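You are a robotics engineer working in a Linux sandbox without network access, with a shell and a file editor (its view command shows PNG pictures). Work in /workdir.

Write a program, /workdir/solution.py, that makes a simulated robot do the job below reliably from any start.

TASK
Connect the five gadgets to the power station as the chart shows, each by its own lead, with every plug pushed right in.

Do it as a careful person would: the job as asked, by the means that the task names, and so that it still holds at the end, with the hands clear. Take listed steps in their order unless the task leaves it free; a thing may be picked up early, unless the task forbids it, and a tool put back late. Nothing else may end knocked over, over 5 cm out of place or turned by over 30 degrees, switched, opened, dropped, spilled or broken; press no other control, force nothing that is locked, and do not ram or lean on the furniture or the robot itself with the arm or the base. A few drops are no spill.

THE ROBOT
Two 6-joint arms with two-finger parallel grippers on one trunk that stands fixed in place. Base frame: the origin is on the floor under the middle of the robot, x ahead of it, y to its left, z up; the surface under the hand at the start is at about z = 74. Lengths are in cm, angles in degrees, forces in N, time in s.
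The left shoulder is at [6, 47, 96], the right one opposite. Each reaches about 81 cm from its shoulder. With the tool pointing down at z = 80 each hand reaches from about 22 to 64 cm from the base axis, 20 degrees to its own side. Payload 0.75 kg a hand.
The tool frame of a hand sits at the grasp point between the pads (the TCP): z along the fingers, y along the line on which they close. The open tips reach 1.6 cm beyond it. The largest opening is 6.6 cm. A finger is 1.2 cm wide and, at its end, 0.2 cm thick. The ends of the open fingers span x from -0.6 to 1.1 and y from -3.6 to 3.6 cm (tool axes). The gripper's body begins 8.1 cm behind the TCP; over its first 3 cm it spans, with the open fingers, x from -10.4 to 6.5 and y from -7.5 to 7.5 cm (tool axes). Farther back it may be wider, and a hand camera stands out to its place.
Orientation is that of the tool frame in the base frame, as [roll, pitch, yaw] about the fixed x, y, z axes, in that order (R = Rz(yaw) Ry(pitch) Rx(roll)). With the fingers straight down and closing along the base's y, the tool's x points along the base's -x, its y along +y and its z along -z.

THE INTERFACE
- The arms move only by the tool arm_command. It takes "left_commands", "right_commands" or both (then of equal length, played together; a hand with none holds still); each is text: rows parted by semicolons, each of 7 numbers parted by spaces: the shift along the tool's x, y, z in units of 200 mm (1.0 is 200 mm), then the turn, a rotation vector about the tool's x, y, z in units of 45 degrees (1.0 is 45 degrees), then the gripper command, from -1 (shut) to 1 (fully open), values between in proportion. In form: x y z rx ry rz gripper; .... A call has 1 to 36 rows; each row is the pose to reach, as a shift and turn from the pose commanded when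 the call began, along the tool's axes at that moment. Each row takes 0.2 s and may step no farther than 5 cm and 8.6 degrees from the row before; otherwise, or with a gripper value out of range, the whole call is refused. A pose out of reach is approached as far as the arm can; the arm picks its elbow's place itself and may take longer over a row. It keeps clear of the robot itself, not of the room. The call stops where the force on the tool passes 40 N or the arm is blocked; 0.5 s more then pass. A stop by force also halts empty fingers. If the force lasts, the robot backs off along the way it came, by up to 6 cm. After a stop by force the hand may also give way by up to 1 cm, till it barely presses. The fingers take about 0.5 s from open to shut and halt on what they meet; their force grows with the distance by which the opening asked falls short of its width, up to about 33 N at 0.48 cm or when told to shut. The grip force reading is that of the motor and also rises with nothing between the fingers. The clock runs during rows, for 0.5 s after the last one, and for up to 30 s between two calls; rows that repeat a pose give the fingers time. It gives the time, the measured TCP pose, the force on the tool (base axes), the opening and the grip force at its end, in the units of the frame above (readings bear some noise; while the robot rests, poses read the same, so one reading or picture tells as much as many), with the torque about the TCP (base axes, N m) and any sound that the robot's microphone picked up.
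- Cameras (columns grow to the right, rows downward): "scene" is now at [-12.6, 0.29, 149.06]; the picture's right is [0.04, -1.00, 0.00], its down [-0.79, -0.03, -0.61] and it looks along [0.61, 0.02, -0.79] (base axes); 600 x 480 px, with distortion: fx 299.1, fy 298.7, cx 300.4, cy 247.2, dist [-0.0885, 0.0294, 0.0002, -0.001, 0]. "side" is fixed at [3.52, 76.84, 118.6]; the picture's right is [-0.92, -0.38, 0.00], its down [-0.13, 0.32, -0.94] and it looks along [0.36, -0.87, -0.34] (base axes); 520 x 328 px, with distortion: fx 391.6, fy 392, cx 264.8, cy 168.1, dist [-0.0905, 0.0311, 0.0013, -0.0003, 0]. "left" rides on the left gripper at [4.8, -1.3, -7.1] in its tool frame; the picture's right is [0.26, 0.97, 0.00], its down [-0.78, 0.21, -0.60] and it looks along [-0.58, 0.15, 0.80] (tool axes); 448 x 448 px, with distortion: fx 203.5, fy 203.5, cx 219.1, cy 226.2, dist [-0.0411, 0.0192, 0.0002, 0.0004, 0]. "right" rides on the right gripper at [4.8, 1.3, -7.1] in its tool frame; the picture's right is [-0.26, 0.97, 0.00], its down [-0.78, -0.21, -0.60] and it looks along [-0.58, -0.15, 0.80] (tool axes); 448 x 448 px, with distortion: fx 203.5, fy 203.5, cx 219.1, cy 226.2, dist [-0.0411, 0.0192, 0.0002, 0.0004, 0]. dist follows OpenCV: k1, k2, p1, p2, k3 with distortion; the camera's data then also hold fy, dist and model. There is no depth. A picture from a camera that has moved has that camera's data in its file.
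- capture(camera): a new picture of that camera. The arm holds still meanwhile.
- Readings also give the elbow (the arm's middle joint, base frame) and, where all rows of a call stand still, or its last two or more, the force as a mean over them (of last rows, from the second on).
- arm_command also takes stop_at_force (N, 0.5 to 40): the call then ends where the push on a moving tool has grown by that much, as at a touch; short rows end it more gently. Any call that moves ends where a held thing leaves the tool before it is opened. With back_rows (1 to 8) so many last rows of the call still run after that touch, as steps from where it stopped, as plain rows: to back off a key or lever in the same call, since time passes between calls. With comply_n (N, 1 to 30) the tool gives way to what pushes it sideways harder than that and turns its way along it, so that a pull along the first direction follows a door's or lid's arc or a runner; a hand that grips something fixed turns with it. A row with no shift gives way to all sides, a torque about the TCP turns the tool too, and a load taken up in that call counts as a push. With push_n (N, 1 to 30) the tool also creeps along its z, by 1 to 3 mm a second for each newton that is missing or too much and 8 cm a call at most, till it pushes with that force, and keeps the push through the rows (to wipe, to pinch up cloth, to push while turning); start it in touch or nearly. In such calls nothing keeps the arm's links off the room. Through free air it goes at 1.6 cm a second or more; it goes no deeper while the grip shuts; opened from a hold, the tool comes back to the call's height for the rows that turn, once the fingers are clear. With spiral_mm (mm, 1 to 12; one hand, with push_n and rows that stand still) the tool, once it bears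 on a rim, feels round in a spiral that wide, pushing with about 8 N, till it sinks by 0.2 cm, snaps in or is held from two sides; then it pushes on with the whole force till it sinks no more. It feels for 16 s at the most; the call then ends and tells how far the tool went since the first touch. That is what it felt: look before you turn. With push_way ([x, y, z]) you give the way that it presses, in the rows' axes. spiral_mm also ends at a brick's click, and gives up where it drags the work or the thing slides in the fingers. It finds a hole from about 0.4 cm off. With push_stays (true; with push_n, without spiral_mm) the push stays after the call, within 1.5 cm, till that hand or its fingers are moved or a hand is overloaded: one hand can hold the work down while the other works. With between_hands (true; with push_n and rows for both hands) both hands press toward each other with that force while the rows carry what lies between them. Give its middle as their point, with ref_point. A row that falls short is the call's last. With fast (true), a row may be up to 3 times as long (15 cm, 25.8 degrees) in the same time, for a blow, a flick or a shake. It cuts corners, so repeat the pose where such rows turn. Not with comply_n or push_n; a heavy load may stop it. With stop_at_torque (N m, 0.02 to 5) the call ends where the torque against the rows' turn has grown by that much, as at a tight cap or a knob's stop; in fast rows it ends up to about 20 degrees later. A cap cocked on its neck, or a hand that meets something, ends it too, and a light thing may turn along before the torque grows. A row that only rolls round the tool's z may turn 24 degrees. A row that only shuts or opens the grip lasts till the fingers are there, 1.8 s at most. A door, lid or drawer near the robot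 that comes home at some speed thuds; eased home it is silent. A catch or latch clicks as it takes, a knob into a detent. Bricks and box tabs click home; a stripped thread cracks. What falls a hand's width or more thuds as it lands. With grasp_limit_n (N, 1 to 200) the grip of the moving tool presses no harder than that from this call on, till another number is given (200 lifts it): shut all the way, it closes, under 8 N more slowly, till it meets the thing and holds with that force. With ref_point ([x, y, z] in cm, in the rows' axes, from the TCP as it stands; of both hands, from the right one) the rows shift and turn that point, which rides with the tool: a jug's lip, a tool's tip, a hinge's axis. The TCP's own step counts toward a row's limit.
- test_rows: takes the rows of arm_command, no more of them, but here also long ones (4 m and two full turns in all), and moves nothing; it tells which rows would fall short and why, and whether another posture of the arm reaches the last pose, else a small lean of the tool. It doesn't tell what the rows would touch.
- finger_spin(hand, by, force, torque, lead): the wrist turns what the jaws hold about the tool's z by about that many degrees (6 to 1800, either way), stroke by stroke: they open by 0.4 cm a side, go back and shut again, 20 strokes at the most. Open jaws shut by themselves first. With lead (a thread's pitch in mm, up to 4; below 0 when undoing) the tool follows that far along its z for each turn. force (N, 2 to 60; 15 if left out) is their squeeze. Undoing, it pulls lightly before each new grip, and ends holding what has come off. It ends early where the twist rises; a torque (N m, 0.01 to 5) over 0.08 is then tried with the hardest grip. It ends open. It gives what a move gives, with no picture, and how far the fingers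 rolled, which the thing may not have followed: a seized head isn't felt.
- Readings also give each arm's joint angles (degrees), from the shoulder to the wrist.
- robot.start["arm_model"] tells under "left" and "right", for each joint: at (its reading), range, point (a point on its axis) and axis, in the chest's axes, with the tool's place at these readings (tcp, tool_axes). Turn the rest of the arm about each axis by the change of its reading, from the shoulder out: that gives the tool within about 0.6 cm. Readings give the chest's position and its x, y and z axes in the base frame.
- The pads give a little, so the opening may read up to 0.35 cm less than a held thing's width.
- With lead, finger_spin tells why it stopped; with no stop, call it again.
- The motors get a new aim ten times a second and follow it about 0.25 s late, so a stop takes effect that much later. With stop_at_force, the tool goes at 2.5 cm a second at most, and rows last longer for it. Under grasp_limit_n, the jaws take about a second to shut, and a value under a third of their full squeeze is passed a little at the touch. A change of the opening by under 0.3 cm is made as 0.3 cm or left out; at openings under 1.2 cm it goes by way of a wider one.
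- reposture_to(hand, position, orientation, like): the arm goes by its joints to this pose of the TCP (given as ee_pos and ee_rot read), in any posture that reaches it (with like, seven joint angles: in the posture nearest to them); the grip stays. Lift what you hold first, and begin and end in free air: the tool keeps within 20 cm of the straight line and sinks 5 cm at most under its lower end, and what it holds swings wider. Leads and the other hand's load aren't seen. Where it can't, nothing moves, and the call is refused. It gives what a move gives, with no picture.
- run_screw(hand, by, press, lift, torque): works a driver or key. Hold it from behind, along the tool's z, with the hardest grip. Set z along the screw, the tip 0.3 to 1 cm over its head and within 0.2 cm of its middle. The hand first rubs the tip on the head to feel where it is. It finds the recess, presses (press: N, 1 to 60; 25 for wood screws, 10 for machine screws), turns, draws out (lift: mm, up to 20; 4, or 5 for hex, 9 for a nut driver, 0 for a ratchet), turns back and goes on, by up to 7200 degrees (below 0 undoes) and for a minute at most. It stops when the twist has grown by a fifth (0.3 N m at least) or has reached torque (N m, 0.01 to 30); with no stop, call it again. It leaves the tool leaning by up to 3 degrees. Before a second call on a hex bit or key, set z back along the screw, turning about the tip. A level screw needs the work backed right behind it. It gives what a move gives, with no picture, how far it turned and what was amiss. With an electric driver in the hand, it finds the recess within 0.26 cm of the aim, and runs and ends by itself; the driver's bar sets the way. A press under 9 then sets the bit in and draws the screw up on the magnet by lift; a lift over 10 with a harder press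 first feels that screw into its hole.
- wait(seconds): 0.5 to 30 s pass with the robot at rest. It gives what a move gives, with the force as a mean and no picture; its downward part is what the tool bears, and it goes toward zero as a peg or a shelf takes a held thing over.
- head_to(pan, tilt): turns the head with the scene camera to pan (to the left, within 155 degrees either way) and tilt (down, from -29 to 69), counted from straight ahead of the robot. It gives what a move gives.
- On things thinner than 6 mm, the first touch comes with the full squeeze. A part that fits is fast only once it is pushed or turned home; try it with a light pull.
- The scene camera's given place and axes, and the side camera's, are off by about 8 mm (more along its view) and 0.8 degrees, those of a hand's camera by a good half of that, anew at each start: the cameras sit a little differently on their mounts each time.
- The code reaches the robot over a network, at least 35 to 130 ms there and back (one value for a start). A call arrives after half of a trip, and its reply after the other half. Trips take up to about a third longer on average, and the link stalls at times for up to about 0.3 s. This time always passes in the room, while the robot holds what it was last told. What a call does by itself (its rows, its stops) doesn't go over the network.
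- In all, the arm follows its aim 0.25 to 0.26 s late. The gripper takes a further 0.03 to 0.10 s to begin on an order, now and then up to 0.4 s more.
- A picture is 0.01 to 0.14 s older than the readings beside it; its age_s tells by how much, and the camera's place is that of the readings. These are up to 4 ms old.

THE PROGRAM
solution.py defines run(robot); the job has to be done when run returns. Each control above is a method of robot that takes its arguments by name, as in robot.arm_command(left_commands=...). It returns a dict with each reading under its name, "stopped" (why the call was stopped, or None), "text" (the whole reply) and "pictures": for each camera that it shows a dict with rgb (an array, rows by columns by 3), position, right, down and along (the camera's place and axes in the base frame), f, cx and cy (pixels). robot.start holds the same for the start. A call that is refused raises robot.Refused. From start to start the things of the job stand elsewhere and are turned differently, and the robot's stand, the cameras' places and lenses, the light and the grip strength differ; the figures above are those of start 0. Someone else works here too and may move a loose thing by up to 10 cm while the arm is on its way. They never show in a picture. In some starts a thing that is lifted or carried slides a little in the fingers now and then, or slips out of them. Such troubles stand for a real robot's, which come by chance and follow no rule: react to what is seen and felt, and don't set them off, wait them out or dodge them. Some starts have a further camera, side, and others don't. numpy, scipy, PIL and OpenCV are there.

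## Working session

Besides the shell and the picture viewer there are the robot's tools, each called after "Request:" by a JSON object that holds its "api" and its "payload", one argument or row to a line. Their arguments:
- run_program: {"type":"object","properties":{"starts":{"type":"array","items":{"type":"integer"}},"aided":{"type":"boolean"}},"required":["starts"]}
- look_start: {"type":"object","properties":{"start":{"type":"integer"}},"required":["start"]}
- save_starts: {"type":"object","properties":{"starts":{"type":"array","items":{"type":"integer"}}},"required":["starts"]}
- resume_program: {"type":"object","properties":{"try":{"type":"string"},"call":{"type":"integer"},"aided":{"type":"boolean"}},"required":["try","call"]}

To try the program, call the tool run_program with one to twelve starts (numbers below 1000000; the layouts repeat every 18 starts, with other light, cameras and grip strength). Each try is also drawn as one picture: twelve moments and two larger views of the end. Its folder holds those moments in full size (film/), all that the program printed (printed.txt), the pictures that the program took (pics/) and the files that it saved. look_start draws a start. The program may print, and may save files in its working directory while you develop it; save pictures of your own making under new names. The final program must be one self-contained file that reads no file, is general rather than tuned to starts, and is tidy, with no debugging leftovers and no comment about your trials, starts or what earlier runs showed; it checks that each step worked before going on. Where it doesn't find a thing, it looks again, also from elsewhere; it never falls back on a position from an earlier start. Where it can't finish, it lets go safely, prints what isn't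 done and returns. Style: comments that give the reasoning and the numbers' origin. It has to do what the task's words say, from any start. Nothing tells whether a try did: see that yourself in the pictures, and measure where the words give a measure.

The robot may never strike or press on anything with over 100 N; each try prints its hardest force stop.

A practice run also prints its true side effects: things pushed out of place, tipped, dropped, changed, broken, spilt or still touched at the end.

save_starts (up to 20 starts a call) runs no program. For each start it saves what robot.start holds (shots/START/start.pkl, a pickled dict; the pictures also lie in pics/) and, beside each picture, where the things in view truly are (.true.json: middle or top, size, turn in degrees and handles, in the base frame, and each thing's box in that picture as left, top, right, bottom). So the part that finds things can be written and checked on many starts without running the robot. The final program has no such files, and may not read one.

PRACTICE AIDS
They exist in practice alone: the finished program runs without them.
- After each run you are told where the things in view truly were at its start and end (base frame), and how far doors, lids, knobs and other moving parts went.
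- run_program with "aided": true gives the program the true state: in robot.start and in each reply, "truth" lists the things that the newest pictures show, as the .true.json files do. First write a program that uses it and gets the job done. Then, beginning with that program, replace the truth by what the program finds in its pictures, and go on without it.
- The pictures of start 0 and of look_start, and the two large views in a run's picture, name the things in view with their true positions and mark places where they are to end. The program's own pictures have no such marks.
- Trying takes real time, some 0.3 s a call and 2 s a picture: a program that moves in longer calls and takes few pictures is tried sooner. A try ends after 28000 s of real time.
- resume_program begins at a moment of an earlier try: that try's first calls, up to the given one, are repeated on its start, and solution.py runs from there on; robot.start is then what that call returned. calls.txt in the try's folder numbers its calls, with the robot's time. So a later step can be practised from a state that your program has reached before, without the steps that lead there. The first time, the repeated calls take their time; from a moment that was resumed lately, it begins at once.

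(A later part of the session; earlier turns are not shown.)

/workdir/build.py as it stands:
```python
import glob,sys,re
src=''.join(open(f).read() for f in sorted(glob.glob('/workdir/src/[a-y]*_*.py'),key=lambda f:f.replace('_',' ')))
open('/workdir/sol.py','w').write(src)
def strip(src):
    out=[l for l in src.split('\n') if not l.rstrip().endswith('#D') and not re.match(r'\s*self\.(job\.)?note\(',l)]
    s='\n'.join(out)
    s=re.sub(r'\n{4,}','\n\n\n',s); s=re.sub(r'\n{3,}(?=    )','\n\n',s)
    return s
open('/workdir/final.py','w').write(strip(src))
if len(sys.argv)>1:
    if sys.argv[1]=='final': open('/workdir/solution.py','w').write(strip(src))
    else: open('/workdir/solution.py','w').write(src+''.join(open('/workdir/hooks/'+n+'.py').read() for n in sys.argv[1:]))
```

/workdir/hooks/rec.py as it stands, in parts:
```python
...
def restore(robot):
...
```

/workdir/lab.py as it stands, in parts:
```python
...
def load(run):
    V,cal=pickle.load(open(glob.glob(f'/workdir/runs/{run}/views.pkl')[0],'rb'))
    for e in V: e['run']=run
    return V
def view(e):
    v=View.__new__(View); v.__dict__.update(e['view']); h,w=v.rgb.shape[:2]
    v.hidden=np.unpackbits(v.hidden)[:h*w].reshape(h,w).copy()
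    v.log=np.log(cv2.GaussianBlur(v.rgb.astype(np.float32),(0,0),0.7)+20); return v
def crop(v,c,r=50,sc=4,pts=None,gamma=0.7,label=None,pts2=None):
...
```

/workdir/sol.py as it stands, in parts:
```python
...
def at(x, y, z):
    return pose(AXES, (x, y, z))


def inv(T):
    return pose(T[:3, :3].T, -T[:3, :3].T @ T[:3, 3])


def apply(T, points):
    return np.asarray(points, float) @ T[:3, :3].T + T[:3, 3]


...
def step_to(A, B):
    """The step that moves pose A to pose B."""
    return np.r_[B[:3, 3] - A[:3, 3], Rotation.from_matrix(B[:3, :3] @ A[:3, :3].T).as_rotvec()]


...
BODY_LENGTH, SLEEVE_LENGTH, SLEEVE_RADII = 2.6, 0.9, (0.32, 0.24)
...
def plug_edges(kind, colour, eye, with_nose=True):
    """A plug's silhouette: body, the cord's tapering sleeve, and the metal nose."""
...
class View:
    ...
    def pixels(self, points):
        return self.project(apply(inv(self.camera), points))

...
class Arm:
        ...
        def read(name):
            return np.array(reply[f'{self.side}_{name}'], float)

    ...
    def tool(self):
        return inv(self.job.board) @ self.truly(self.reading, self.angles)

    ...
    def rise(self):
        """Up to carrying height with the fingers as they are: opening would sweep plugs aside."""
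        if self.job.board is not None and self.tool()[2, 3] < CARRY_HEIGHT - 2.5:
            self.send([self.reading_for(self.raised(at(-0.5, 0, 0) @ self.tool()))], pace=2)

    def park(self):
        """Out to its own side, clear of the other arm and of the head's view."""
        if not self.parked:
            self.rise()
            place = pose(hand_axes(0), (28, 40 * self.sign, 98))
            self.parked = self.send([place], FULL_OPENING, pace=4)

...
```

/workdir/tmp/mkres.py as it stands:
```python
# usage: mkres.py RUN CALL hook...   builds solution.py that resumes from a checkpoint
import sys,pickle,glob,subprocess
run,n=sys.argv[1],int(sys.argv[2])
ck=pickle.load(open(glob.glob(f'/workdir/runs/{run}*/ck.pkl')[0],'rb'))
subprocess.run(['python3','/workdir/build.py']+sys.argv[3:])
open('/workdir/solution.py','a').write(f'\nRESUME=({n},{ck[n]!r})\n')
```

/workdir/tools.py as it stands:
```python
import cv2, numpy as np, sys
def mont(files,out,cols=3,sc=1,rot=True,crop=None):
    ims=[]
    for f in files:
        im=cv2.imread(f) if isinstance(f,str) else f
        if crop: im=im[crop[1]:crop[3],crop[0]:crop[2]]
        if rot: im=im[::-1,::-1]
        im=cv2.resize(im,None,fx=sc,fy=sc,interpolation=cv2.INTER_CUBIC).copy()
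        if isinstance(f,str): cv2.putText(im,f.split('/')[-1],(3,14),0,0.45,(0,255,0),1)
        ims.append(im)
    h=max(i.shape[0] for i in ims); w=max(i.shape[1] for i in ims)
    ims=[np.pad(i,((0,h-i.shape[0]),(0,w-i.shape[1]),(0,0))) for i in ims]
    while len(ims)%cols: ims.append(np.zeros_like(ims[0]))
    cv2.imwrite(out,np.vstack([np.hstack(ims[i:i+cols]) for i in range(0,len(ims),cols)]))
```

Request:
{"api": "run_program", "payload": {
  "starts": [3611,3602,3612,3605,3615,3609,3600,3601,3606,3614]
}}

```text
start 3611: the program ran to its end; ended at 1112 s after 764 calls; force stops 1, the hardest at 40 N; side effects: none; picture: runs/034_start3611/film.png
truly, at the start (base frame, cm): red charging lead middle [27.2, -20.5, 75.1]; red wide plug middle [38.6, -17.6, 75.3], turned -90.0 degrees; red small plug middle [38.6, -23.4, 75.5], turned -90.0 degrees; yellow charging lead middle [27.2, 20.0, 75.1]; yellow wide plug middle [38.6, 22.9, 75.3], turned -90.0 degrees; yellow small plug middle [38.5, 17.1, 75.3], turned -90.0 degrees; black charging lead middle [27.2, 6.5, 75.1]; black wide plug middle [38.6, 9.4, 75.3], turned -90.0 degrees; black small plug middle [38.6, 3.6, 75.5], turned -90.0 degrees; white charging lead middle [27.2, -34.0, 75.1]; white wide plug middle [38.6, -31.1, 75.3], turned -90.0 degrees; white small plug middle [38.5, -36.9, 75.3], turned -90.0 degrees; purple charging lead middle [27.2, -7.0, 75.1]; purple wide plug middle [38.6, -4.1, 75.3], turned -90.0 degrees; purple small plug middle [38.5, -9.9, 75.3], turned -90.0 degrees; night light middle [53.3, -29.5, 79.5], turned -90.0 degrees
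truly, at the end (base frame, cm): red charging lead middle [37.5, -9.2, 76.0]; red wide plug middle [44.5, 3.6, 78.1], turned -90.0 degrees; red small plug middle [49.5, -19.9, 77.1], turned -91.0 degrees; yellow charging lead middle [39.8, 12.2, 76.3]; yellow wide plug middle [44.4, -0.2, 78.1], turned -92.0 degrees; yellow small plug middle [49.8, 23.3, 77.1], turned -84.0 degrees; black charging lead middle [37.4, -17.5, 76.1]; black wide plug middle [44.5, -4.1, 78.1], turned -89.0 degrees; black small plug middle [48.8, -29.5, 77.1], turned -91.0 degrees; white charging lead middle [39.1, 4.4, 77.8]; white wide plug middle [44.5, -7.7, 78.1], turned -94.0 degrees; white small plug middle [50.9, 12.9, 77.1], turned -89.0 degrees; purple charging lead middle [36.4, -25.6, 76.1]; purple wide plug middle [44.5, -11.7, 78.1], turned -90.0 degrees; purple small plug middle [45.4, -39.1, 77.1], turned -90.0 degrees; battery pack middle [51.8, -39.0, 76.9], turned -89.0 degrees
[425] result yellow wide plug missed
bs~ ps~ pw~ rs rw~ rw bs~ bw bs yw ys ww ws~ ws pw ps
real 1206 sim 1111.5 calls 764 home 10

start 3602: the program ran to its end; ended at 1245 s after 926 calls; force stops 6, the hardest at 40 N; side effects: none; picture: runs/034_start3602/film.png
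truly, at the start (base frame, cm): red charging lead middle [27.2, -20.5, 75.1]; red wide plug middle [38.6, -17.6, 75.3], turned -90.0 degrees; red small plug middle [38.6, -23.4, 75.5], turned -90.0 degrees; yellow charging lead middle [27.2, 20.0, 75.1]; yellow wide plug middle [38.6, 22.9, 75.3], turned -90.0 degrees; yellow small plug middle [38.5, 17.1, 75.3], turned -90.0 degrees; black charging lead middle [27.2, 6.5, 75.1]; black wide plug middle [38.6, 9.4, 75.3], turned -90.0 degrees; black small plug middle [38.6, 3.6, 75.5], turned -90.0 degrees; white charging lead middle [27.2, -34.0, 75.1]; white wide plug middle [38.6, -31.1, 75.3], turned -90.0 degrees; white small plug middle [38.5, -36.9, 75.3], turned -90.0 degrees; purple charging lead middle [27.2, -7.0, 75.1]; purple wide plug middle [38.6, -4.1, 75.3], turned -90.0 degrees; purple small plug middle [38.5, -9.9, 75.3], turned -90.0 degrees; alarm clock middle [54.4, 13.0, 78.8], turned -90.0 degrees
truly, at the end (base frame, cm): red charging lead middle [37.7, -8.3, 76.0]; red wide plug middle [44.4, 3.9, 78.1], turned -99.0 degrees; red small plug middle [49.6, -19.9, 77.1], turned -91.0 degrees; yellow charging lead middle [40.0, 12.3, 76.5]; yellow wide plug middle [44.6, -0.2, 78.1], turned -91.0 degrees; yellow small plug middle [49.9, 23.5, 77.1], turned -89.0 degrees; black charging lead middle [37.6, -17.5, 76.0]; black wide plug middle [44.6, -4.0, 78.1], turned -90.0 degrees; black small plug middle [48.9, -29.5, 77.1], turned -91.0 degrees; white charging lead middle [37.5, 5.5, 77.8]; white wide plug middle [44.4, -7.6, 77.9], turned -96.0 degrees; white small plug middle [47.4, 13.0, 77.1], turned -94.0 degrees; purple charging lead middle [36.4, -25.6, 76.1]; purple wide plug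 middle [44.6, -11.6, 78.1], turned -90.0 degrees; purple small plug middle [45.5, -39.0, 77.1], turned -90.0 degrees; battery pack middle [51.9, -39.0, 76.9], turned -90.0 degrees
[363] result black small plug missed
[386] result black small plug missed
[414] result black small plug missed
[438] result black small plug missed
[681] regrip white small plug 1.48
Setback: the fingers closed to 0.00 cm on the white small plug.
[867] push again white wide plug 0.25
[881] result white wide plug wrenched
Setback: the clock is not where it was.
[890] housing moved clock [10.9  20.06]
[892] push again white wide plug 0.44
[909] result white wide plug wrenched
[914] housing moved clock [10.82 19.83]
bs~ ps~ pw~ rs rw~ rw bs~ bw bs yw ys ww ws~ ws ws pw ps
real 1344 sim 1244.9 calls 926 home 9

start 3612: the program ran to its end; ended at 1233 s after 908 calls; force stops 8, the hardest at 40 N; side effects: none; picture: runs/034_start3612/film.png
truly, at the start (base frame, cm): red charging lead middle [33.8, -21.1, 75.1]; red wide plug middle [45.2, -18.0, 75.3], turned -89.0 degrees; red small plug middle [45.3, -23.8, 75.5], turned -89.0 degrees; yellow charging lead middle [33.0, 19.3, 75.1]; yellow wide plug middle [44.3, 22.5, 75.3], turned -89.0 degrees; yellow small plug middle [44.3, 16.7, 75.3], turned -89.0 degrees; black charging lead middle [33.3, 5.9, 75.1]; black wide plug middle [44.6, 9.0, 75.3], turned -89.0 degrees; black small plug middle [44.7, 3.2, 75.5], turned -89.0 degrees; white charging lead middle [34.1, -34.6, 75.1]; white wide plug middle [45.4, -31.5, 75.3], turned -89.0 degrees; white small plug middle [45.4, -37.3, 75.3], turned -89.0 degrees; purple charging lead middle [33.5, -7.6, 75.1]; purple wide plug middle [44.9, -4.5, 75.3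], turned -89.0 degrees; purple small plug middle [44.9, -10.3, 75.3], turned -89.0 degrees; charging board middle [44.0, -7.4, 76.0], turned -89.0 degrees
truly, at the end (base frame, cm): red charging lead middle [43.9, -10.1, 76.3]; red wide plug middle [50.7, 3.2, 78.1], turned -88.0 degrees; red small plug middle [56.1, -20.1, 77.1], turned -91.0 degrees; yellow charging lead middle [43.8, 12.6, 76.4]; yellow wide plug middle [50.7, -0.6, 78.1], turned 90.0 degrees; yellow small plug middle [55.7, 23.3, 77.1], turned 92.0 degrees; black charging lead middle [44.0, -18.0, 76.4]; black wide plug middle [50.8, -4.5, 78.1], turned -88.0 degrees; black small plug middle [55.8, -29.6, 77.1], turned -90.0 degrees; white charging lead middle [45.8, 3.8, 77.7]; white wide plug middle [50.9, -8.1, 78.1], turned -91.0 degrees; white small plug middle [56.7, 12.8, 77.1], turned -86.0 degrees; purple charging lead middle [43.0, -25.6, 76.0]; purple wide plug middle [51.0, -12.0, 78.1], turned -88.0 degrees; purple small plug middle [52.5, -39.3, 77.1], turned -89.0 degrees; battery pack middle [58.9, -39.1, 76.9], turned -89.0 degrees
[280] drag black small plug -2
Setback: a cord lay against the black small plug.
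[664] result white small plug missed
[689] result white small plug missed
[716] result white small plug missed
[741] result white small plug missed
[767] result white small plug missed
Setback: the white small plug did not go into its socket.
bs~ ps~ pw rs rw~ rw bs~ bs~ bw bs yw~ ys yw ww ws~ ws ws ps
real 1354 sim 1232.9 calls 908 home 10

start 3605: the program ran to its end; ended at 1174 s after 825 calls; force stops 11, the hardest at 40 N; side effects: none; picture: runs/034_start3605/film.png
truly, at the start (base frame, cm): red charging lead middle [33.4, -18.8, 75.1]; red wide plug middle [44.8, -16.1, 75.3], turned -91.0 degrees; red small plug middle [44.8, -21.9, 75.5], turned -91.0 degrees; yellow charging lead middle [33.9, 21.7, 75.1]; yellow wide plug middle [45.3, 24.4, 75.3], turned -91.0 degrees; yellow small plug middle [45.1, 18.6, 75.3], turned -91.0 degrees; black charging lead middle [33.7, 8.2, 75.1]; black wide plug middle [45.2, 10.9, 75.3], turned -91.0 degrees; black small plug middle [45.1, 5.1, 75.5], turned -91.0 degrees; white charging lead middle [33.2, -32.3, 75.1]; white wide plug middle [44.6, -29.6, 75.3], turned -91.0 degrees; white small plug middle [44.4, -35.4, 75.3], turned -91.0 degrees; purple charging lead middle [33.5, -5.3, 75.1]; purple wide plug middle [45.0, -2.6, 75.3], turned -91.0 degrees; purple small plug middle [44.8, -8.4, 75.3], turned -91.0 degrees; charging board middle [44.1, -5.5, 76.0], turned -91.0 degrees
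truly, at the end (base frame, cm): red charging lead middle [43.8, -8.0, 76.3]; red wide plug middle [51.1, 4.9, 78.1], turned -90.0 degrees; red small plug middle [55.7, -18.6, 77.1], turned -92.0 degrees; yellow charging lead middle [46.8, 13.8, 76.4]; yellow wide plug middle [51.1, 1.1, 78.1], turned -91.0 degrees; yellow small plug middle [56.7, 24.8, 77.1], turned -90.0 degrees; black charging lead middle [43.6, -16.2, 76.4]; black wide plug middle [50.9, -2.8, 78.1], turned -86.0 degrees; black small plug middle [55.0, -28.1, 77.1], turned -92.0 degrees; white charging lead middle [47.2, 7.1, 77.7]; white wide plug middle [51.0, -6.5, 78.1], turned -91.0 degrees; white small plug middle [57.5, 14.4, 77.1], turned -90.0 degrees; purple charging lead middle [42.4, -23.6, 76.0]; purple wide plug middle [50.9, -10.3, 78.1], turned -90.0 degrees; purple small plug middle [51.4, -37.6, 77.1], turned -91.0 degrees; battery pack middle [57.8, -37.7, 76.9], turned -91.0 degrees
[743] push again yellow wide plug 0.31
[766] result yellow wide plug stuck
[790] push again yellow wide plug 0.22
[817] result yellow wide plug stuck
bs~ ps~ pw rs rw~ rw~ rw bs~ bs~ bw bs yw ys ww ws~ ws ps
real 1230 sim 1174.0 calls 825 home 10

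start 3615: the program ran to its end; ended at 985 s after 708 calls; force stops 2, the hardest at 40 N; side effects: none; picture: runs/034_start3615/film.png
truly, at the start (base frame, cm): red charging lead middle [32.2, -20.5, 75.1]; red wide plug middle [43.6, -17.6, 75.3], turned -90.0 degrees; red small plug middle [43.6, -23.4, 75.5], turned -90.0 degrees; yellow charging lead middle [32.2, 20.0, 75.1]; yellow wide plug middle [43.6, 22.9, 75.3], turned -90.0 degrees; yellow small plug middle [43.5, 17.1, 75.3], turned -90.0 degrees; black charging lead middle [32.2, 6.5, 75.1]; black wide plug middle [43.6, 9.4, 75.3], turned -90.0 degrees; black small plug middle [43.6, 3.6, 75.5], turned -90.0 degrees; white charging lead middle [32.2, -34.0, 75.1]; white wide plug middle [43.6, -31.1, 75.3], turned -90.0 degrees; white small plug middle [43.5, -36.9, 75.3], turned -90.0 degrees; purple charging lead middle [32.2, -7.0, 75.1]; purple wide plug middle [43.6, -4.1, 75.3], turned -90.0 degrees; purple small plug middle [43.5, -9.9, 75.3], turned -90.0 degrees; charging board middle [42.7, -7.0, 76.0], turned -90.0 degrees
truly, at the end (base frame, cm): red charging lead middle [42.9, -10.2, 76.6]; red wide plug middle [49.5, 3.6, 78.1], turned -90.0 degrees; red small plug middle [54.4, -20.0, 77.1], turned -91.0 degrees; yellow charging lead middle [45.0, 12.2, 76.3]; yellow wide plug middle [49.5, -0.2, 78.1], turned -91.0 degrees; yellow small plug middle [54.8, 23.3, 77.1], turned -83.0 degrees; black charging lead middle [42.6, -16.4, 76.0]; black wide plug middle [49.5, -4.1, 78.1], turned -90.0 degrees; black small plug middle [53.9, -29.4, 77.1], turned -91.0 degrees; white charging lead middle [45.6, 5.7, 77.5]; white wide plug middle [49.5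, -7.9, 78.1], turned -90.0 degrees; white small plug middle [55.9, 13.0, 77.1], turned -90.0 degrees; purple charging lead middle [41.2, -25.3, 76.0]; purple wide plug middle [49.5, -11.7, 78.1], turned -90.0 degrees; purple small plug middle [50.4, -39.0, 77.1], turned -90.0 degrees; battery pack middle [56.8, -39.0, 76.9], turned -90.0 degrees
bs~ ps~ pw rs rw~ rw bs~ bw bs yw ys ww ws~ ws ps
real 1079 sim 985.0 calls 708 home 10

start 3609: the program ran to its end; ended at 1173 s after 787 calls; force stops 2, the hardest at 40 N; side effects: none; picture: runs/034_start3609/film.png
truly, at the start (base frame, cm): red charging lead middle [28.8, -19.1, 75.1]; red wide plug middle [40.2, -16.2, 75.3], turned -90.0 degrees; red small plug middle [40.2, -22.0, 75.5], turned -90.0 degrees; yellow charging lead middle [29.0, 21.4, 75.1]; yellow wide plug middle [40.4, 24.3, 75.3], turned -90.0 degrees; yellow small plug middle [40.2, 18.5, 75.3], turned -90.0 degrees; black charging lead middle [28.9, 7.9, 75.1]; black wide plug middle [40.3, 10.8, 75.3], turned -90.0 degrees; black small plug middle [40.3, 5.0, 75.5], turned -90.0 degrees; white charging lead middle [28.7, -32.6, 75.1]; white wide plug middle [40.2, -29.7, 75.3], turned -90.0 degrees; white small plug middle [40.0, -35.5, 75.3], turned -90.0 degrees; purple charging lead middle [28.9, -5.6, 75.1]; purple wide plug middle [40.3, -2.7, 75.3], turned -90.0 degrees; purple small plug middle [40.1, -8.5, 75.3], turned -90.0 degrees; mini fan middle [55.2, -18.7, 80.0], turned -90.0 degrees
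truly, at the end (base frame, cm): red charging lead middle [39.1, -7.9, 75.9]; red wide plug middle [46.2, 4.9, 78.1], turned -90.0 degrees; red small plug middle [51.1, -18.6, 77.1], turned -92.0 degrees; yellow charging lead middle [41.8, 13.6, 76.3]; yellow wide plug middle [46.2, 1.1, 78.1], turned -92.0 degrees; yellow small plug middle [51.6, 24.7, 77.1], turned -86.0 degrees; black charging lead middle [39.1, -16.2, 76.1]; black wide plug middle [46.2, -2.8, 78.1], turned -89.0 degrees; black small plug middle [50.5, -28.2, 77.1], turned -92.0 degrees; white charging lead middle [42.3, 5.3, 77.3]; white wide plug middle [46.2, -6.5, 78.1], turned -92.0 degrees; white small plug middle [52.6, 14.2, 77.1], turned -89.0 degrees; purple charging lead middle [37.8, -24.1, 76.2]; purple wide plug middle [46.2, -10.4, 78.1], turned -90.0 degrees; purple small plug middle [46.9, -37.7, 77.1], turned -90.0 degrees; battery pack middle [53.3, -37.7, 76.9], turned -90.0 degrees
Setback: the white small plug no longer lies as it did.
ps~ bs~ pw~ rs rw~ rw bs~ bw~ bw bs yw ys ww ws~ ws~ ws ws pw ps
real 1250 sim 1173.4 calls 787 home 10

start 3600: the program ran to its end; ended at 1001 s after 721 calls; force stops 0; side effects: none; picture: runs/034_start3600/film.png
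truly, at the start (base frame, cm): red charging lead middle [27.2, -15.5, 75.1]; red wide plug middle [38.6, -12.6, 75.3], turned -90.0 degrees; red small plug middle [38.6, -18.4, 75.5], turned -90.0 degrees; yellow charging lead middle [27.2, 25.0, 75.1]; yellow wide plug middle [38.6, 27.9, 75.3], turned -90.0 degrees; yellow small plug middle [38.5, 22.1, 75.3], turned -90.0 degrees; black charging lead middle [27.2, 11.5, 75.1]; black wide plug middle [38.6, 14.4, 75.3], turned -90.0 degrees; black small plug middle [38.6, 8.6, 75.5], turned -90.0 degrees; white charging lead middle [27.2, -29.0, 75.1]; white wide plug middle [38.6, -26.1, 75.3], turned -90.0 degrees; white small plug middle [38.5, -31.9, 75.3], turned -90.0 degrees; purple charging lead middle [27.2, -2.0, 75.1]; purple wide plug middle [38.6, 0.9, 75.3], turned -90.0 degrees; purple small plug middle [38.5, -4.9, 75.3], turned -90.0 degrees; power station middle [51.1, 1.0, 79.1], turned -90.0 degrees
truly, at the end (base frame, cm): red charging lead middle [37.4, -4.2, 76.0]; red wide plug middle [44.5, 8.6, 78.1], turned -89.0 degrees; red small plug middle [49.5, -14.9, 77.1], turned -91.0 degrees; yellow charging lead middle [39.9, 17.5, 76.4]; yellow wide plug middle [44.5, 4.9, 78.1], turned -94.0 degrees; yellow small plug middle [49.9, 28.5, 77.1], turned -88.0 degrees; black charging lead middle [37.4, -12.6, 76.1]; black wide plug middle [44.5, 0.9, 78.1], turned -86.0 degrees; black small plug middle [48.9, -24.4, 77.1], turned -91.0 degrees; white charging lead middle [39.2, 9.3, 77.7]; white wide plug middle [44.4, -2.7, 78.1], turned -93.0 degrees; white small plug middle [50.9, 18.0, 77.1], turned -89.0 degrees; purple charging lead middle [36.3, -20.7, 76.1]; purple wide plug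 middle [44.5, -6.7, 78.1], turned -88.0 degrees; purple small plug middle [45.4, -34.0, 77.1], turned -90.0 degrees; battery pack middle [51.8, -34.0, 76.9], turned -90.0 degrees
ps~ bs~ pw~ rs rw~ rw bs~ bw bs yw ys ww ws~ ws pw ps
real 1081 sim 1000.7 calls 721 home 10

start 3601: the program ran to its end; ended at 1009 s after 744 calls; force stops 12, the hardest at 40 N; side effects: none; picture: runs/034_start3601/film.png
truly, at the start (base frame, cm): red charging lead middle [33.8, -9.2, 75.1]; red wide plug middle [45.2, -6.4, 75.3], turned -90.0 degrees; red small plug middle [45.2, -12.2, 75.5], turned -90.0 degrees; yellow charging lead middle [34.0, 31.2, 75.1]; yellow wide plug middle [45.5, 34.1, 75.3], turned -90.0 degrees; yellow small plug middle [45.3, 28.3, 75.3], turned -90.0 degrees; black charging lead middle [34.0, 17.8, 75.1]; black wide plug middle [45.4, 20.6, 75.3], turned -90.0 degrees; black small plug middle [45.4, 14.8, 75.5], turned -90.0 degrees; white charging lead middle [33.7, -22.7, 75.1]; white wide plug middle [45.1, -19.9, 75.3], turned -90.0 degrees; white small plug middle [45.0, -25.7, 75.3], turned -90.0 degrees; purple charging lead middle [33.9, 4.2, 75.1]; purple wide plug middle [45.3, 7.1, 75.3], turned -90.0 degrees; purple small plug middle [45.1, 1.3, 75.3], turned -90.0 degrees; charging board middle [44.4, 4.2, 76.0], turned -90.0 degrees
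truly, at the end (base frame, cm): red charging lead middle [44.2, 1.8, 76.2]; red wide plug middle [51.3, 14.8, 78.1], turned -90.0 degrees; red small plug middle [56.1, -8.9, 77.1], turned -91.0 degrees; yellow charging lead middle [46.7, 23.3, 76.3]; yellow wide plug middle [51.3, 11.0, 78.1], turned -91.0 degrees; yellow small plug middle [56.7, 34.4, 77.1], turned -83.0 degrees; black charging lead middle [43.9, -6.6, 76.3]; black wide plug middle [51.1, 7.0, 78.1], turned -84.0 degrees; black small plug middle [55.4, -18.4, 77.1], turned -92.0 degrees; white charging lead middle [46.3, 15.2, 77.4]; white wide plug middle [51.2, 3.5, 78.1], turned -91.0 degrees; white small plug middle [57.7, 24.1, 77.1], turned -90.0 degrees; purple charging lead middle [42.9, -13.8, 76.0]; purple wide plug middle [51.2, -0.4, 78.1], turned -90.0 degrees; purple small plug middle [51.9, -27.9, 77.1], turned -91.0 degrees; battery pack middle [58.3, -27.9, 76.9], turned -90.0 degrees
ps~ bs~ pw rs rw~ rw bs~ bw bs yw ys ww~ ww ws~ ws ps
real 1099 sim 1009.0 calls 744 home 10

start 3606: the program ran to its end; ended at 1074 s after 759 calls; force stops 2, the hardest at 40 N; side effects: none; picture: runs/034_start3606/film.png
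truly, at the start (base frame, cm): red charging lead middle [32.4, -10.1, 75.1]; red wide plug middle [43.9, -7.3, 75.3], turned -91.0 degrees; red small plug middle [43.9, -13.1, 75.5], turned -91.0 degrees; yellow charging lead middle [32.9, 30.4, 75.1]; yellow wide plug middle [44.3, 33.2, 75.3], turned -91.0 degrees; yellow small plug middle [44.1, 27.4, 75.3], turned -91.0 degrees; black charging lead middle [32.7, 16.9, 75.1]; black wide plug middle [44.2, 19.7, 75.3], turned -91.0 degrees; black small plug middle [44.1, 13.9, 75.5], turned -91.0 degrees; white charging lead middle [32.3, -23.6, 75.1]; white wide plug middle [43.8, -20.8, 75.3], turned -91.0 degrees; white small plug middle [43.6, -26.6, 75.3], turned -91.0 degrees; purple charging lead middle [32.6, 3.4, 75.1]; purple wide plug middle [44.0, 6.2, 75.3], turned -91.0 degrees; purple small plug middle [43.8, 0.4, 75.3], turned -91.0 degrees; charging board middle [43.1, 3.3, 76.0], turned -91.0 degrees
truly, at the end (base frame, cm): red charging lead middle [42.8, 0.9, 76.2]; red wide plug middle [50.0, 13.8, 78.1], turned -89.0 degrees; red small plug middle [54.8, -9.8, 77.1], turned -92.0 degrees; yellow charging lead middle [45.6, 22.6, 76.4]; yellow wide plug middle [50.0, 10.1, 78.1], turned -91.0 degrees; yellow small plug middle [55.6, 33.6, 77.1], turned -89.0 degrees; black charging lead middle [42.7, -7.3, 76.4]; black wide plug middle [49.9, 6.2, 78.1], turned -88.0 degrees; black small plug middle [54.1, -19.3, 77.1], turned -92.0 degrees; white charging lead middle [45.0, 14.4, 77.6]; white wide plug middle [49.9, 2.4, 78.1], turned -91.0 degrees; white small plug middle [56.5, 23.2, 77.1], turned -90.0 degrees; purple charging lead middle [41.5, -14.8, 75.9]; purple wide plug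 middle [49.9, -1.4, 78.1], turned -90.0 degrees; purple small plug middle [50.5, -28.9, 77.1], turned -90.0 degrees; battery pack middle [56.9, -28.9, 76.9], turned -90.0 degrees
ps~ bs~ pw rs rw~ rw bs~ bw bs yw ys ww~ ww ws~ ws ps~ ps
real 1155 sim 1074.1 calls 759 home 10

start 3614: the program ran to its end; ended at 1116 s after 791 calls; force stops 8, the hardest at 40 N; side effects: none; picture: runs/034_start3614/film.png
truly, at the start (base frame, cm): red charging lead middle [28.4, -15.5, 75.1]; red wide plug middle [39.9, -12.7, 75.3], turned -91.0 degrees; red small plug middle [39.8, -18.5, 75.5], turned -91.0 degrees; yellow charging lead middle [28.9, 25.0, 75.1]; yellow wide plug middle [40.3, 27.8, 75.3], turned -91.0 degrees; yellow small plug middle [40.2, 22.0, 75.3], turned -91.0 degrees; black charging lead middle [28.8, 11.5, 75.1]; black wide plug middle [40.2, 14.3, 75.3], turned -91.0 degrees; black small plug middle [40.1, 8.5, 75.5], turned -91.0 degrees; white charging lead middle [28.3, -29.0, 75.1]; white wide plug middle [39.7, -26.2, 75.3], turned -91.0 degrees; white small plug middle [39.5, -32.0, 75.3], turned -91.0 degrees; purple charging lead middle [28.6, -2.0, 75.1]; purple wide plug middle [40.0, 0.8, 75.3], turned -91.0 degrees; purple small plug middle [39.8, -5.0, 75.3], turned -91.0 degrees; charging board middle [39.1, -2.1, 76.0], turned -91.0 degrees
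truly, at the end (base frame, cm): red charging lead middle [38.6, -4.5, 76.0]; red wide plug middle [45.7, 8.1, 78.1], turned -89.0 degrees; red small plug middle [50.7, -15.2, 77.1], turned -92.0 degrees; yellow charging lead middle [41.6, 17.1, 76.4]; yellow wide plug middle [45.8, 4.4, 78.1], turned -90.0 degrees; yellow small plug middle [51.7, 28.2, 77.1], turned -89.0 degrees; black charging lead middle [38.6, -12.8, 76.0]; black wide plug middle [45.8, 0.5, 78.0], turned -88.0 degrees; black small plug middle [50.1, -24.8, 77.1], turned -92.0 degrees; white charging lead middle [42.7, 11.9, 77.8]; white wide plug middle [45.8, -3.3, 78.1], turned -90.0 degrees; white small plug middle [51.3, 18.0, 77.1], turned -93.0 degrees; purple charging lead middle [37.4, -20.9, 76.1]; purple wide plug middle [45.8, -7.1, 78.1], turned -89.0 degrees; purple small plug middle [46.5, -34.2, 77.1], turned -91.0 degrees; battery pack middle [52.9, -34.3, 76.9], turned -91.0 degrees
[722] push again white wide plug 0.35
[740] result white wide plug wrenched
[745] housing moved clock [13.14 20.07]
[755] push again white wide plug 0.29
[783] result white wide plug stuck
ps~ bs~ pw~ rs rw~ rw bs~ bw bs yw ys ww ws~ ws pw ps
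real 1217 sim 1116.4 calls 791 home 10
```

```bash
cd /workdir && grep -h -E "inspect" runs/03[0134]*/log.txt | awk '{print $(NF-1)}' | python3 -c "
import sys,numpy as np; v=np.array([float(x) for x in sys.stdin]); print(len(v),np.percentile(v,[0,5,50,95,100]))"; grep -E "inspect" runs/03[0134]*/log.txt | awk '$(NF-1)>0.17 || $(NF-3)/$(NF-2)<0.42' | cut -c6-100; ./py - <<'EOF'
from lab import *
import re
ims=[]
for run in ('034_start3602','034_start3605','034_start3614'):
    log=open(f'runs/{run}/log.txt').read()
    for e in load(run):
        if e['tag']=='inspect' and f"[{e['n']}] push again" in log:
            v=view(e); T=e['socket']@at(-BODY_LENGTH/2,0,0)
            pts=v.pixels(apply(T,plug_edges(e['kind'],e['plug'].split()[0],apply(inv(T),v.camera[:3,3]),False)[:,:3]))
            ims.append(crop(v,v.pixels(T[:3,3]),50,400/100,pts,label=f"{run[-4:]} {e['n']}"))
mont(ims[:6],'tmp/b.png',3,1,rot=False)
EOF
```

```text
407 [-0.15  -0.107  0.01   0.15   0.44 ]
030_start30/log.txt:[707] inspect yellow wide plug 24 50 0.19 -0.43
031_start2017/log.txt:[729] inspect black wide plug 31 51 0.18 5.9
031_start3009/log.txt:[834] inspect purple wide plug 24 51 0.2 0.19
031_start4036/log.txt:[683] inspect red small plug 34 42 0.18 -2.56
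033_start1811/log.txt:[898] inspect red small plug 36 42 0.25 0.35
033_start1811/log.txt:[947] inspect red small plug 34 42 0.34 -0.18
033_start1812/log.txt:[797] inspect red wide plug 37 51 0.2 5.27
034_start3600/log.txt:[710] inspect black small plug 17 42 0.15 -2.49
034_start3602/log.txt:[867] inspect white wide plug 32 44 0.25 -17.18
034_start3602/log.txt:[892] inspect white wide plug 38 44 0.44 -11.31
034_start3602/log.txt:[925] inspect white wide plug 41 44 0.4 -7.41
034_start3605/log.txt:[743] inspect yellow wide plug 26 49 0.31 -2.66
034_start3605/log.txt:[790] inspect yellow wide plug 33 50 0.22 -0.47
034_start3614/log.txt:[720] inspect black small plug 15 42 0.1 -2.78
034_start3614/log.txt:[722] inspect white wide plug 25 44 0.35 -18.29
034_start3614/log.txt:[755] inspect white wide plug 21 45 0.29 -7.55
```

View /workdir/tmp/b.png

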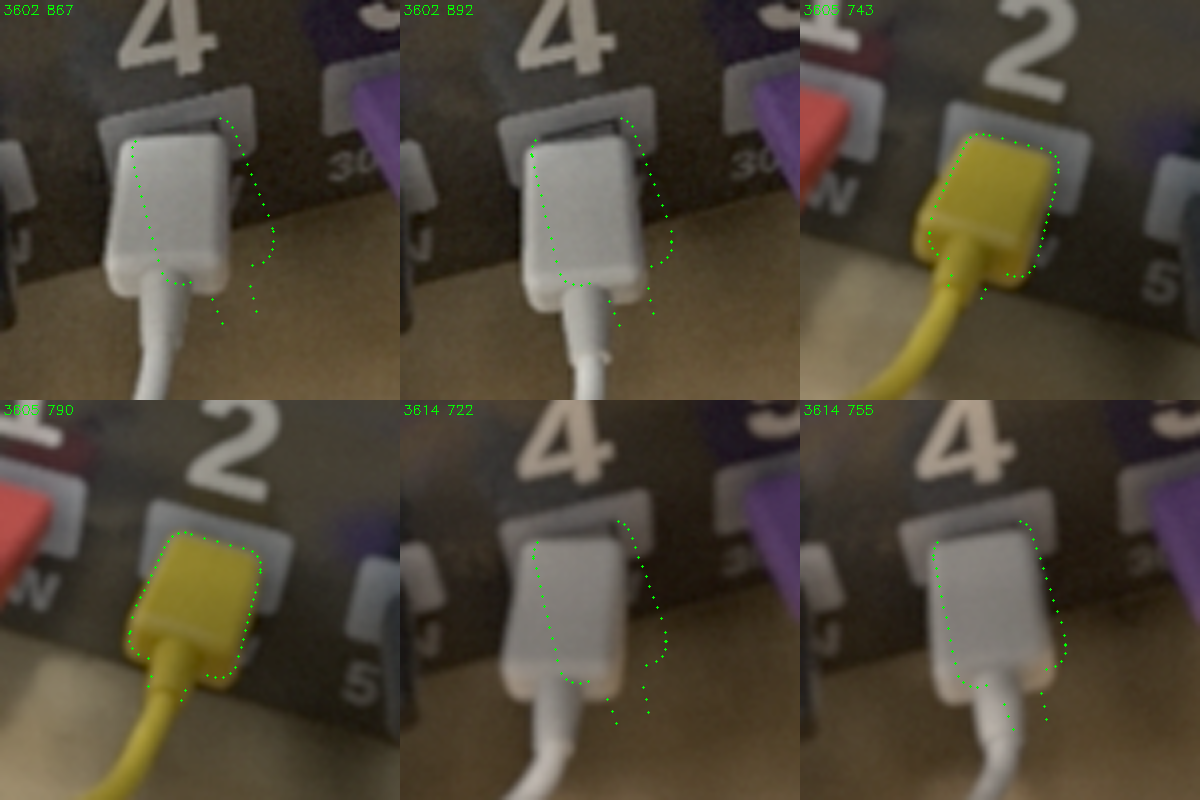

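```bash
cd /workdir && cat tmp/tp2.py; grep -E "carry|direct|CK|heard: (pop|[a-r])" runs/034_start3602/log.txt | tail -22 | cut -c1-110;  grep -E "carry|direct" runs/034_start3614/log.txt | tail -5 | cut -c1-110; ./py tmp/tp2.py 5 3 034_start3602:620:870 034_start3614:560:712
```

```text
from lab import *
# tp2.py per cols RUN:A:B ...
ims=[]
for a in sys.argv[3:]:
    r,A,B=a.split(':'); ims+=[top(e,int(sys.argv[1])) for e in load(r) if e['tag']=='survey' and int(A)<=e['n']<=int(B)]
mont(ims,'tmp/b.png',int(sys.argv[2]),1,rot=False)
[317] CK {}
[322] direct black small plug right 15 0.0
[468] CK {}
[477] direct yellow wide plug left 18 0.85
[527] CK {}
[532] direct yellow small plug left 15 0.0
[577] CK {}
[582] direct white wide plug right 15 0.0
[627] CK {}
[632] carry white small plug right 15 [-11.   -3.5   0.  -75. ] room 2.71 cost 6.82 
[649] CK {}
[654] direct white small plug left 32 3.08
[686] CK {}
[690] direct white small plug left 35 3.07
[739] CK {}
[745] direct purple wide plug right 12 2.08
[793] CK {}
[798] direct purple small plug right 15 0.0
[845] CK {}
[888] CK {}
[920] CK {}
[925] CK {}
[479] direct white wide plug right 15 0.0
[531] carry white small plug right 15 [-12.  -3.   0. -75.] room 3.62 cost 4.63 
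[553] direct white small plug left 15 0.01
[606] direct purple wide plug right 12 1.66
[657] direct purple small plug right 15 0.0
```

View /workdir/tmp/b.png

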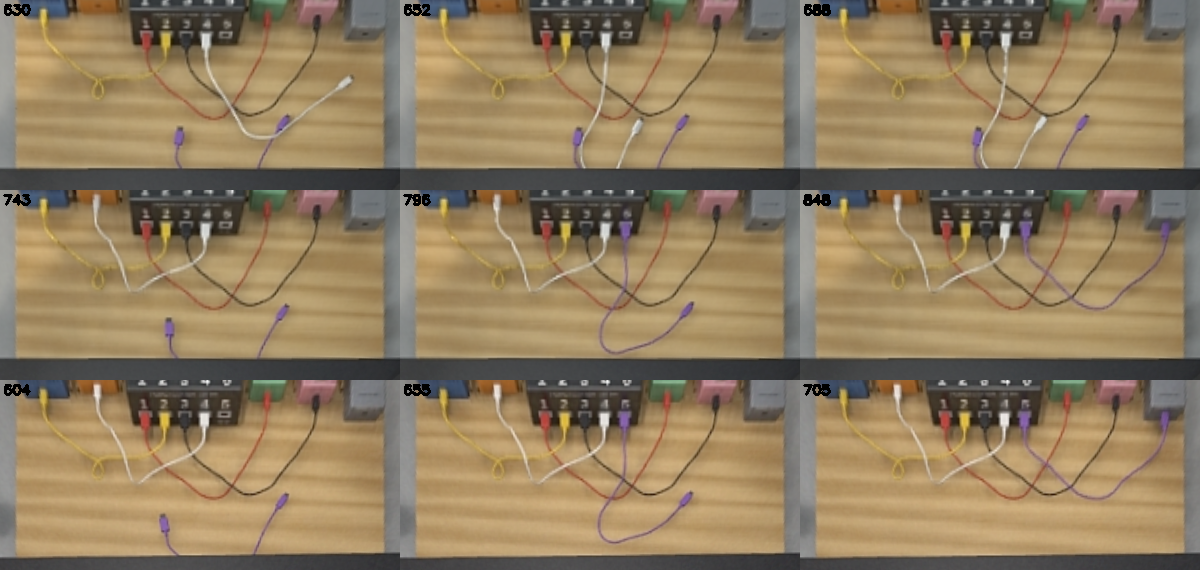

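```bash
cd /workdir && ./py - <<'EOF'
from lab import *
ims=[]
for run,a,b in (('034_start3602',848,867),('034_start3614',705,722)):
    for e in load(run):
        if e['tag']=='inspect' and a<=e['n']<=b and e['kind']=='wide':
            v=view(e); im=(255*(v.rgb[::-1,::-1,::-1]/255.)**0.7).astype(np.uint8); im=cv2.resize(im,(320,320),interpolation=cv2.INTER_AREA)
            cv2.putText(im,f"{e['n']} {e['plug']} {e['side']}",(3,14),0,0.45,(0,255,0),1); ims.append(im); print(e['n'],v.tool[:3,3])
mont(ims,'tmp/b.png',4,1,rot=False)
EOF
ls runs/034_start3602/film | head -20
```

```text
850 [ 3.81 11.69  4.29]
856 [4.52 6.77 7.95]
863 [4.4  2.71 7.85]
867 [ 4.45 -0.98  7.73]
707 [ 4.45 10.89  8.04]
713 [4.7  6.96 7.93]
717 [4.11 2.99 7.94]
722 [ 4.41 -0.7   8.39]
00_0s.png
01_46s.png
02_117s.png
03_186s.png
04_278s.png
05_463s.png
06_570s.png
07_738s.png
08_865s.png
09_992s.png
10_1191s.png
11_1245s.png
```

View /workdir/tmp/b.png

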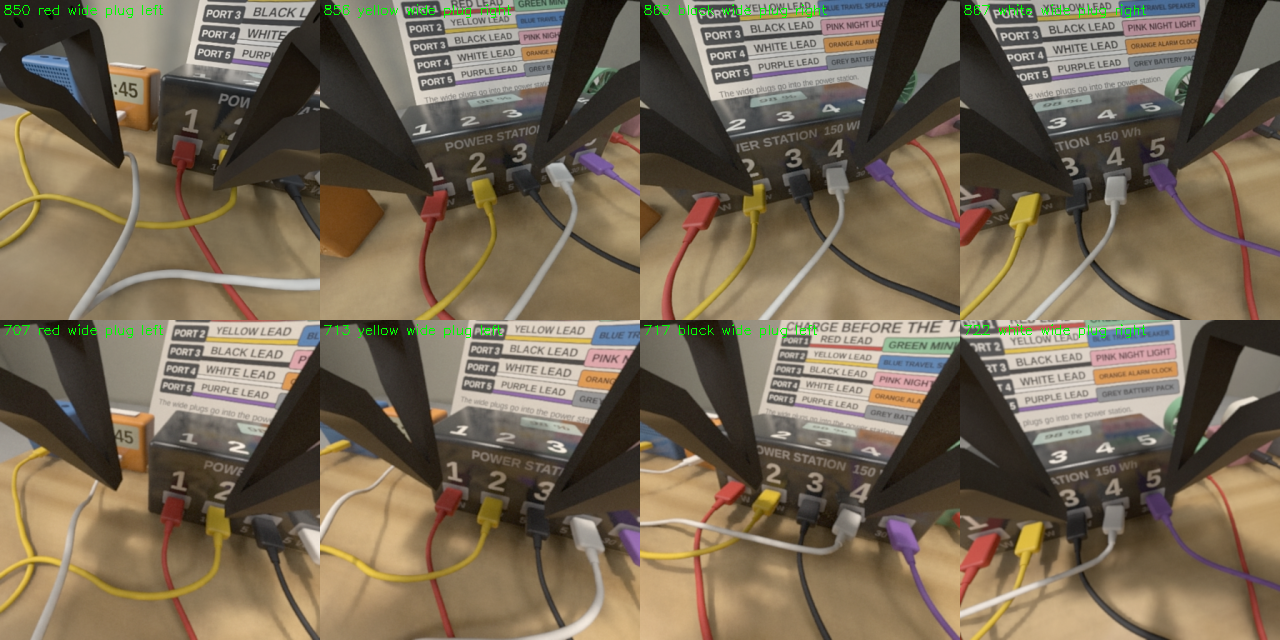

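```bash
cd /workdir && awk -F'[][]' '($2>=720 && $2<=748) || ($2>=845 && $2<=856)' runs/034_start3602/log.txt | grep -vE "housing [a-z ]+ [0-9]+ [0-9]+$|patch|nudge|survey" | cut -c1-330; grep -h STOP runs/034_start3602/log.txt | head -1; ./py - <<'EOF'
from lab import *
for d in sorted(glob.glob('runs/03[34]*')):
    out=[]
    for e in load(d[5:]):
        if e['tag']=='inspect':
            z=e['view']['tool'][2,3]-e['socket'][2,3]
            if abs(z-4.7)>0.7: out.append((e['n'],e['plug'],e['side'],round(z,1)))
    if out: print(d,out)
EOF
```

```text
[720] socket 15 15 [ 0.01 -0.    0.07  0.18 -0.63  0.14] [0.08 0.03 0.02]
[720] held 10 18 27 3.99 [ 0.    0.03  0.    0.   -0.01  0.13]
[722] socket 17 17 [-0.01  0.03  0.05  0.22 -0.52  0.28] [0.06 0.03 0.01]
[722] held 10 19 27 4.01 [ 0.    0.02  0.    0.   -0.01  0.2 ]
[729] aim white small plug 0 -0.06 [14.34 20.08  2.04] 1.2
[730] push 0 [0.06 0.1  0.03] [-0.29  0.05  0.24]
[731] push 2 [0.25 0.2  0.02] [-0.36 -0.07  0.19]
[732] push 4 [ 0.49  0.13 -0.01] [-0.03 -0.06 -0.17]
[733] push 6 [ 0.59  0.08 -0.02] [-0.03 -0.06 -0.16]
[734] push 8 [ 0.66  0.04 -0.02] [ 0.06 -0.17 -0.1 ]
[735] heard: snap
[735] push 15 [ 1.07  0.09 -0.  ] [ 0.37  0.05 -0.27]
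[737] result white small plug home
[739] CK {}
[743] overview 253 354
[745] board 86 131 [ 0.06 -0.19  0.02 -0.19  0.04  0.29]
[745] spot
[745] direct purple wide plug right 12 2.08
[845] CK {}
[848] overview 253 354
[850] board 59 87 [ 0.24 -0.    0.04 -0.25  0.1   0.31]
[850] socket 46 52 [ 0.07  0.01 -0.03  0.    0.01 -0.13] [0.04 0.01 0.03]
[850] inspect red wide plug 39 49 0.01 -0.56
[854] board 41 86 [-0.19  0.19  0.07  0.09 -0.04 -0.12]
[854] socket 25 38 [-0.12  0.12  0.26 -0.06 -0.01  0.34] [0.05 0.03 0.04]
[854] inspect red small plug 39 42 -0.0 -2.88
[856] board 44 51 [ 0.07  0.02 -0.03 -0.01  0.08  0.05]
[856] socket 43 47 [ 0.04  0.02 -0.04  0.02  0.12  0.06] [0.02 0.01 0.04]
[856] inspect yellow wide plug 36 51 -0.05 -1.5
[462] STOP stopped in row 4 (right hand): the force on the tool passed its limit at 40 N (the readings are from after the stop); the commanded pose is now the measured one
runs/033_start1807 [(726, 'purple wide plug', 'right', np.float64(5.4))]
runs/033_start1811 [(930, 'black wide plug', 'right', np.float64(5.4))]
runs/033_start1812 [(800, 'red small plug', 'right', np.float64(3.9)), (820, 'purple small plug', 'right', np.float64(3.9))]
runs/033_start1816 [(786, 'white wide plug', 'right', np.float64(5.5)), (792, 'purple wide plug', 'right', np.float64(5.4))]
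runs/034_start3602 [(850, 'red wide plug', 'left', np.float64(1.1)), (859, 'yellow small plug', 'left', np.float64(0.9)), (914, 'white small plug', 'left', np.float64(1.1))]
runs/034_start3606 [(756, 'purple wide plug', 'right', np.float64(5.5))]
runs/034_start3611 [(758, 'white small plug', 'left', np.float64(5.5))]
runs/034_start3615 [(687, 'red small plug', 'right', np.float64(4.0)), (692, 'yellow small plug', 'left', np.float64(5.5))]
```

```bash
cd /workdir && sed -n '738,745p' runs/034_start3602/calls.txt; cat > hooks/parktest.py <<'EOF'

def run(robot):
    job=restore(robot)[0]; arm=job.arms[0]
    old=job.call
    def call(c,**k):
        r=old(c,**k)
        if c=='arm_command':
            rows=k.get('left_commands','').split(';'); print('ROWS',len(rows),rows[-1]); print(r['text'][:700].split('left_wrist')[0]); print('joints',r['left_joint angles'])
        return r
    job.call=call
    print('cmd-read',step_to(arm.reading,arm.command)*(1,1,1,57,57,57),arm.tool()[:3,3])
    arm.rise()
    print('cmd-read',step_to(arm.reading,arm.command)*(1,1,1,57,57,57),arm.tool()[:3,3])
    arm.park()
    print('cmd-read',step_to(arm.reading,arm.command)*(1,1,1,57,57,57),arm.parked)
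EOF
python3 tmp/mkres.py 034_start3602 739 rec parktest
```

```text
738 985.7 s arm_command
739 986.9 s arm_command
740 987.9 s arm_command
741 990.6 s arm_command
742 991.8 s head_to
743 991.9 s capture
744 997.2 s arm_command
745 997.2 s capture
```

Request:
{"api": "resume_program", "payload": {
  "try": "034_start3602",
  "call": 739
}}

```text
start 3602: the program ran to its end; ended at 993 s after 4 calls; force stops 6, the hardest at 40 N; side effects: none; picture: runs/035_start3602/film.png
truly, at the start (base frame, cm): red charging lead middle [27.2, -20.5, 75.1]; red wide plug middle [38.6, -17.6, 75.3], turned -90.0 degrees; red small plug middle [38.6, -23.4, 75.5], turned -90.0 degrees; yellow charging lead middle [27.2, 20.0, 75.1]; yellow wide plug middle [38.6, 22.9, 75.3], turned -90.0 degrees; yellow small plug middle [38.5, 17.1, 75.3], turned -90.0 degrees; black charging lead middle [27.2, 6.5, 75.1]; black wide plug middle [38.6, 9.4, 75.3], turned -90.0 degrees; black small plug middle [38.6, 3.6, 75.5], turned -90.0 degrees; white charging lead middle [27.2, -34.0, 75.1]; white wide plug middle [38.6, -31.1, 75.3], turned -90.0 degrees; white small plug middle [38.5, -36.9, 75.3], turned -90.0 degrees; purple charging lead middle [27.2, -7.0, 75.1]; purple wide plug middle [38.6, -4.1, 75.3], turned -90.0 degrees; purple small plug middle [38.5, -9.9, 75.3], turned -90.0 degrees; alarm clock middle [54.4, 13.0, 78.8], turned -90.0 degrees
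truly, at the end (base frame, cm): red charging lead middle [37.5, -9.3, 76.0]; red wide plug middle [44.6, 3.5, 78.1], turned -89.0 degrees; red small plug middle [49.6, -19.9, 77.1], turned -91.0 degrees; yellow charging lead middle [40.1, 12.3, 76.4]; yellow wide plug middle [44.6, -0.2, 78.1], turned -91.0 degrees; yellow small plug middle [49.9, 23.5, 77.1], turned -89.0 degrees; black charging lead middle [37.5, -17.6, 76.1]; black wide plug middle [44.6, -4.1, 78.1], turned -89.0 degrees; black small plug middle [48.9, -29.6, 77.0], turned -91.0 degrees; white charging lead middle [39.1, 4.5, 77.8]; white wide plug middle [44.5, -7.8, 78.1], turned -92.0 degrees; white small plug middle [50.6, 13.2, 77.1], turned -92.0 degrees; purple charging lead middle [19.1, -12.3, 75.0]; purple wide plug middle [27.2, -0.8, 75.3], turned -87.0 degrees; purple small plug middle [30.3, -23.2, 75.3], turned -123.0 degrees; battery pack middle [51.8, -39.0, 76.9], turned -90.0 degrees
cmd-read [ 0.84 -1.07  5.22 -0.05 -1.37 -0.06] [10.9  21.03  3.34]
ROWS 2 0.05004 0.05720 -0.03847 -0.00575 0.02413 -0.00285 -0.21212
time: 988.9
left_ee_pos: [47.18, 13.98, 79.06]
left_ee_rot: [-177.4, 34.3, -178.1]

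joints [47.3, 36.7, 0.0, 97.6, -51.8, 30.2, 90.6]
cmd-read [ 0.75 -0.92  5.01  0.1  -0.98  0.05] [ 9.71 22.01  3.55]
ROWS 2 0.04722 0.04984 -0.03455 -0.00112 0.01536 -0.00243 -0.21212
time: 989.9
left_ee_pos: [46.04, 15.15, 78.96]
left_ee_rot: [-177.8, 33.6, -178.1]

joints [47.4, 34.8, 0.0, 101.4, -53.0, 29.5, 92.5]
ROWS 10 0.33824 1.28066 -1.13793 -0.04085 0.76938 0.02618 1.00000
time: 992.5
left_ee_pos: [27.77, 40.9, 93.84]
left_ee_rot: [-178.5, -0.4, 179.7]

joints [14.2, -20.0, 0.0, 134.5, 1.7, 65.5, 13.2]
cmd-read [ 0.23 -0.9   4.16  1.49 -0.4   0.29] True
```

```bash
cd /workdir && cat > solution.py <<'EOF'
def run(robot):
    print(robot.start['stopped']); print(robot.start['text'][:900])
EOF
```

```text
(no output)
```

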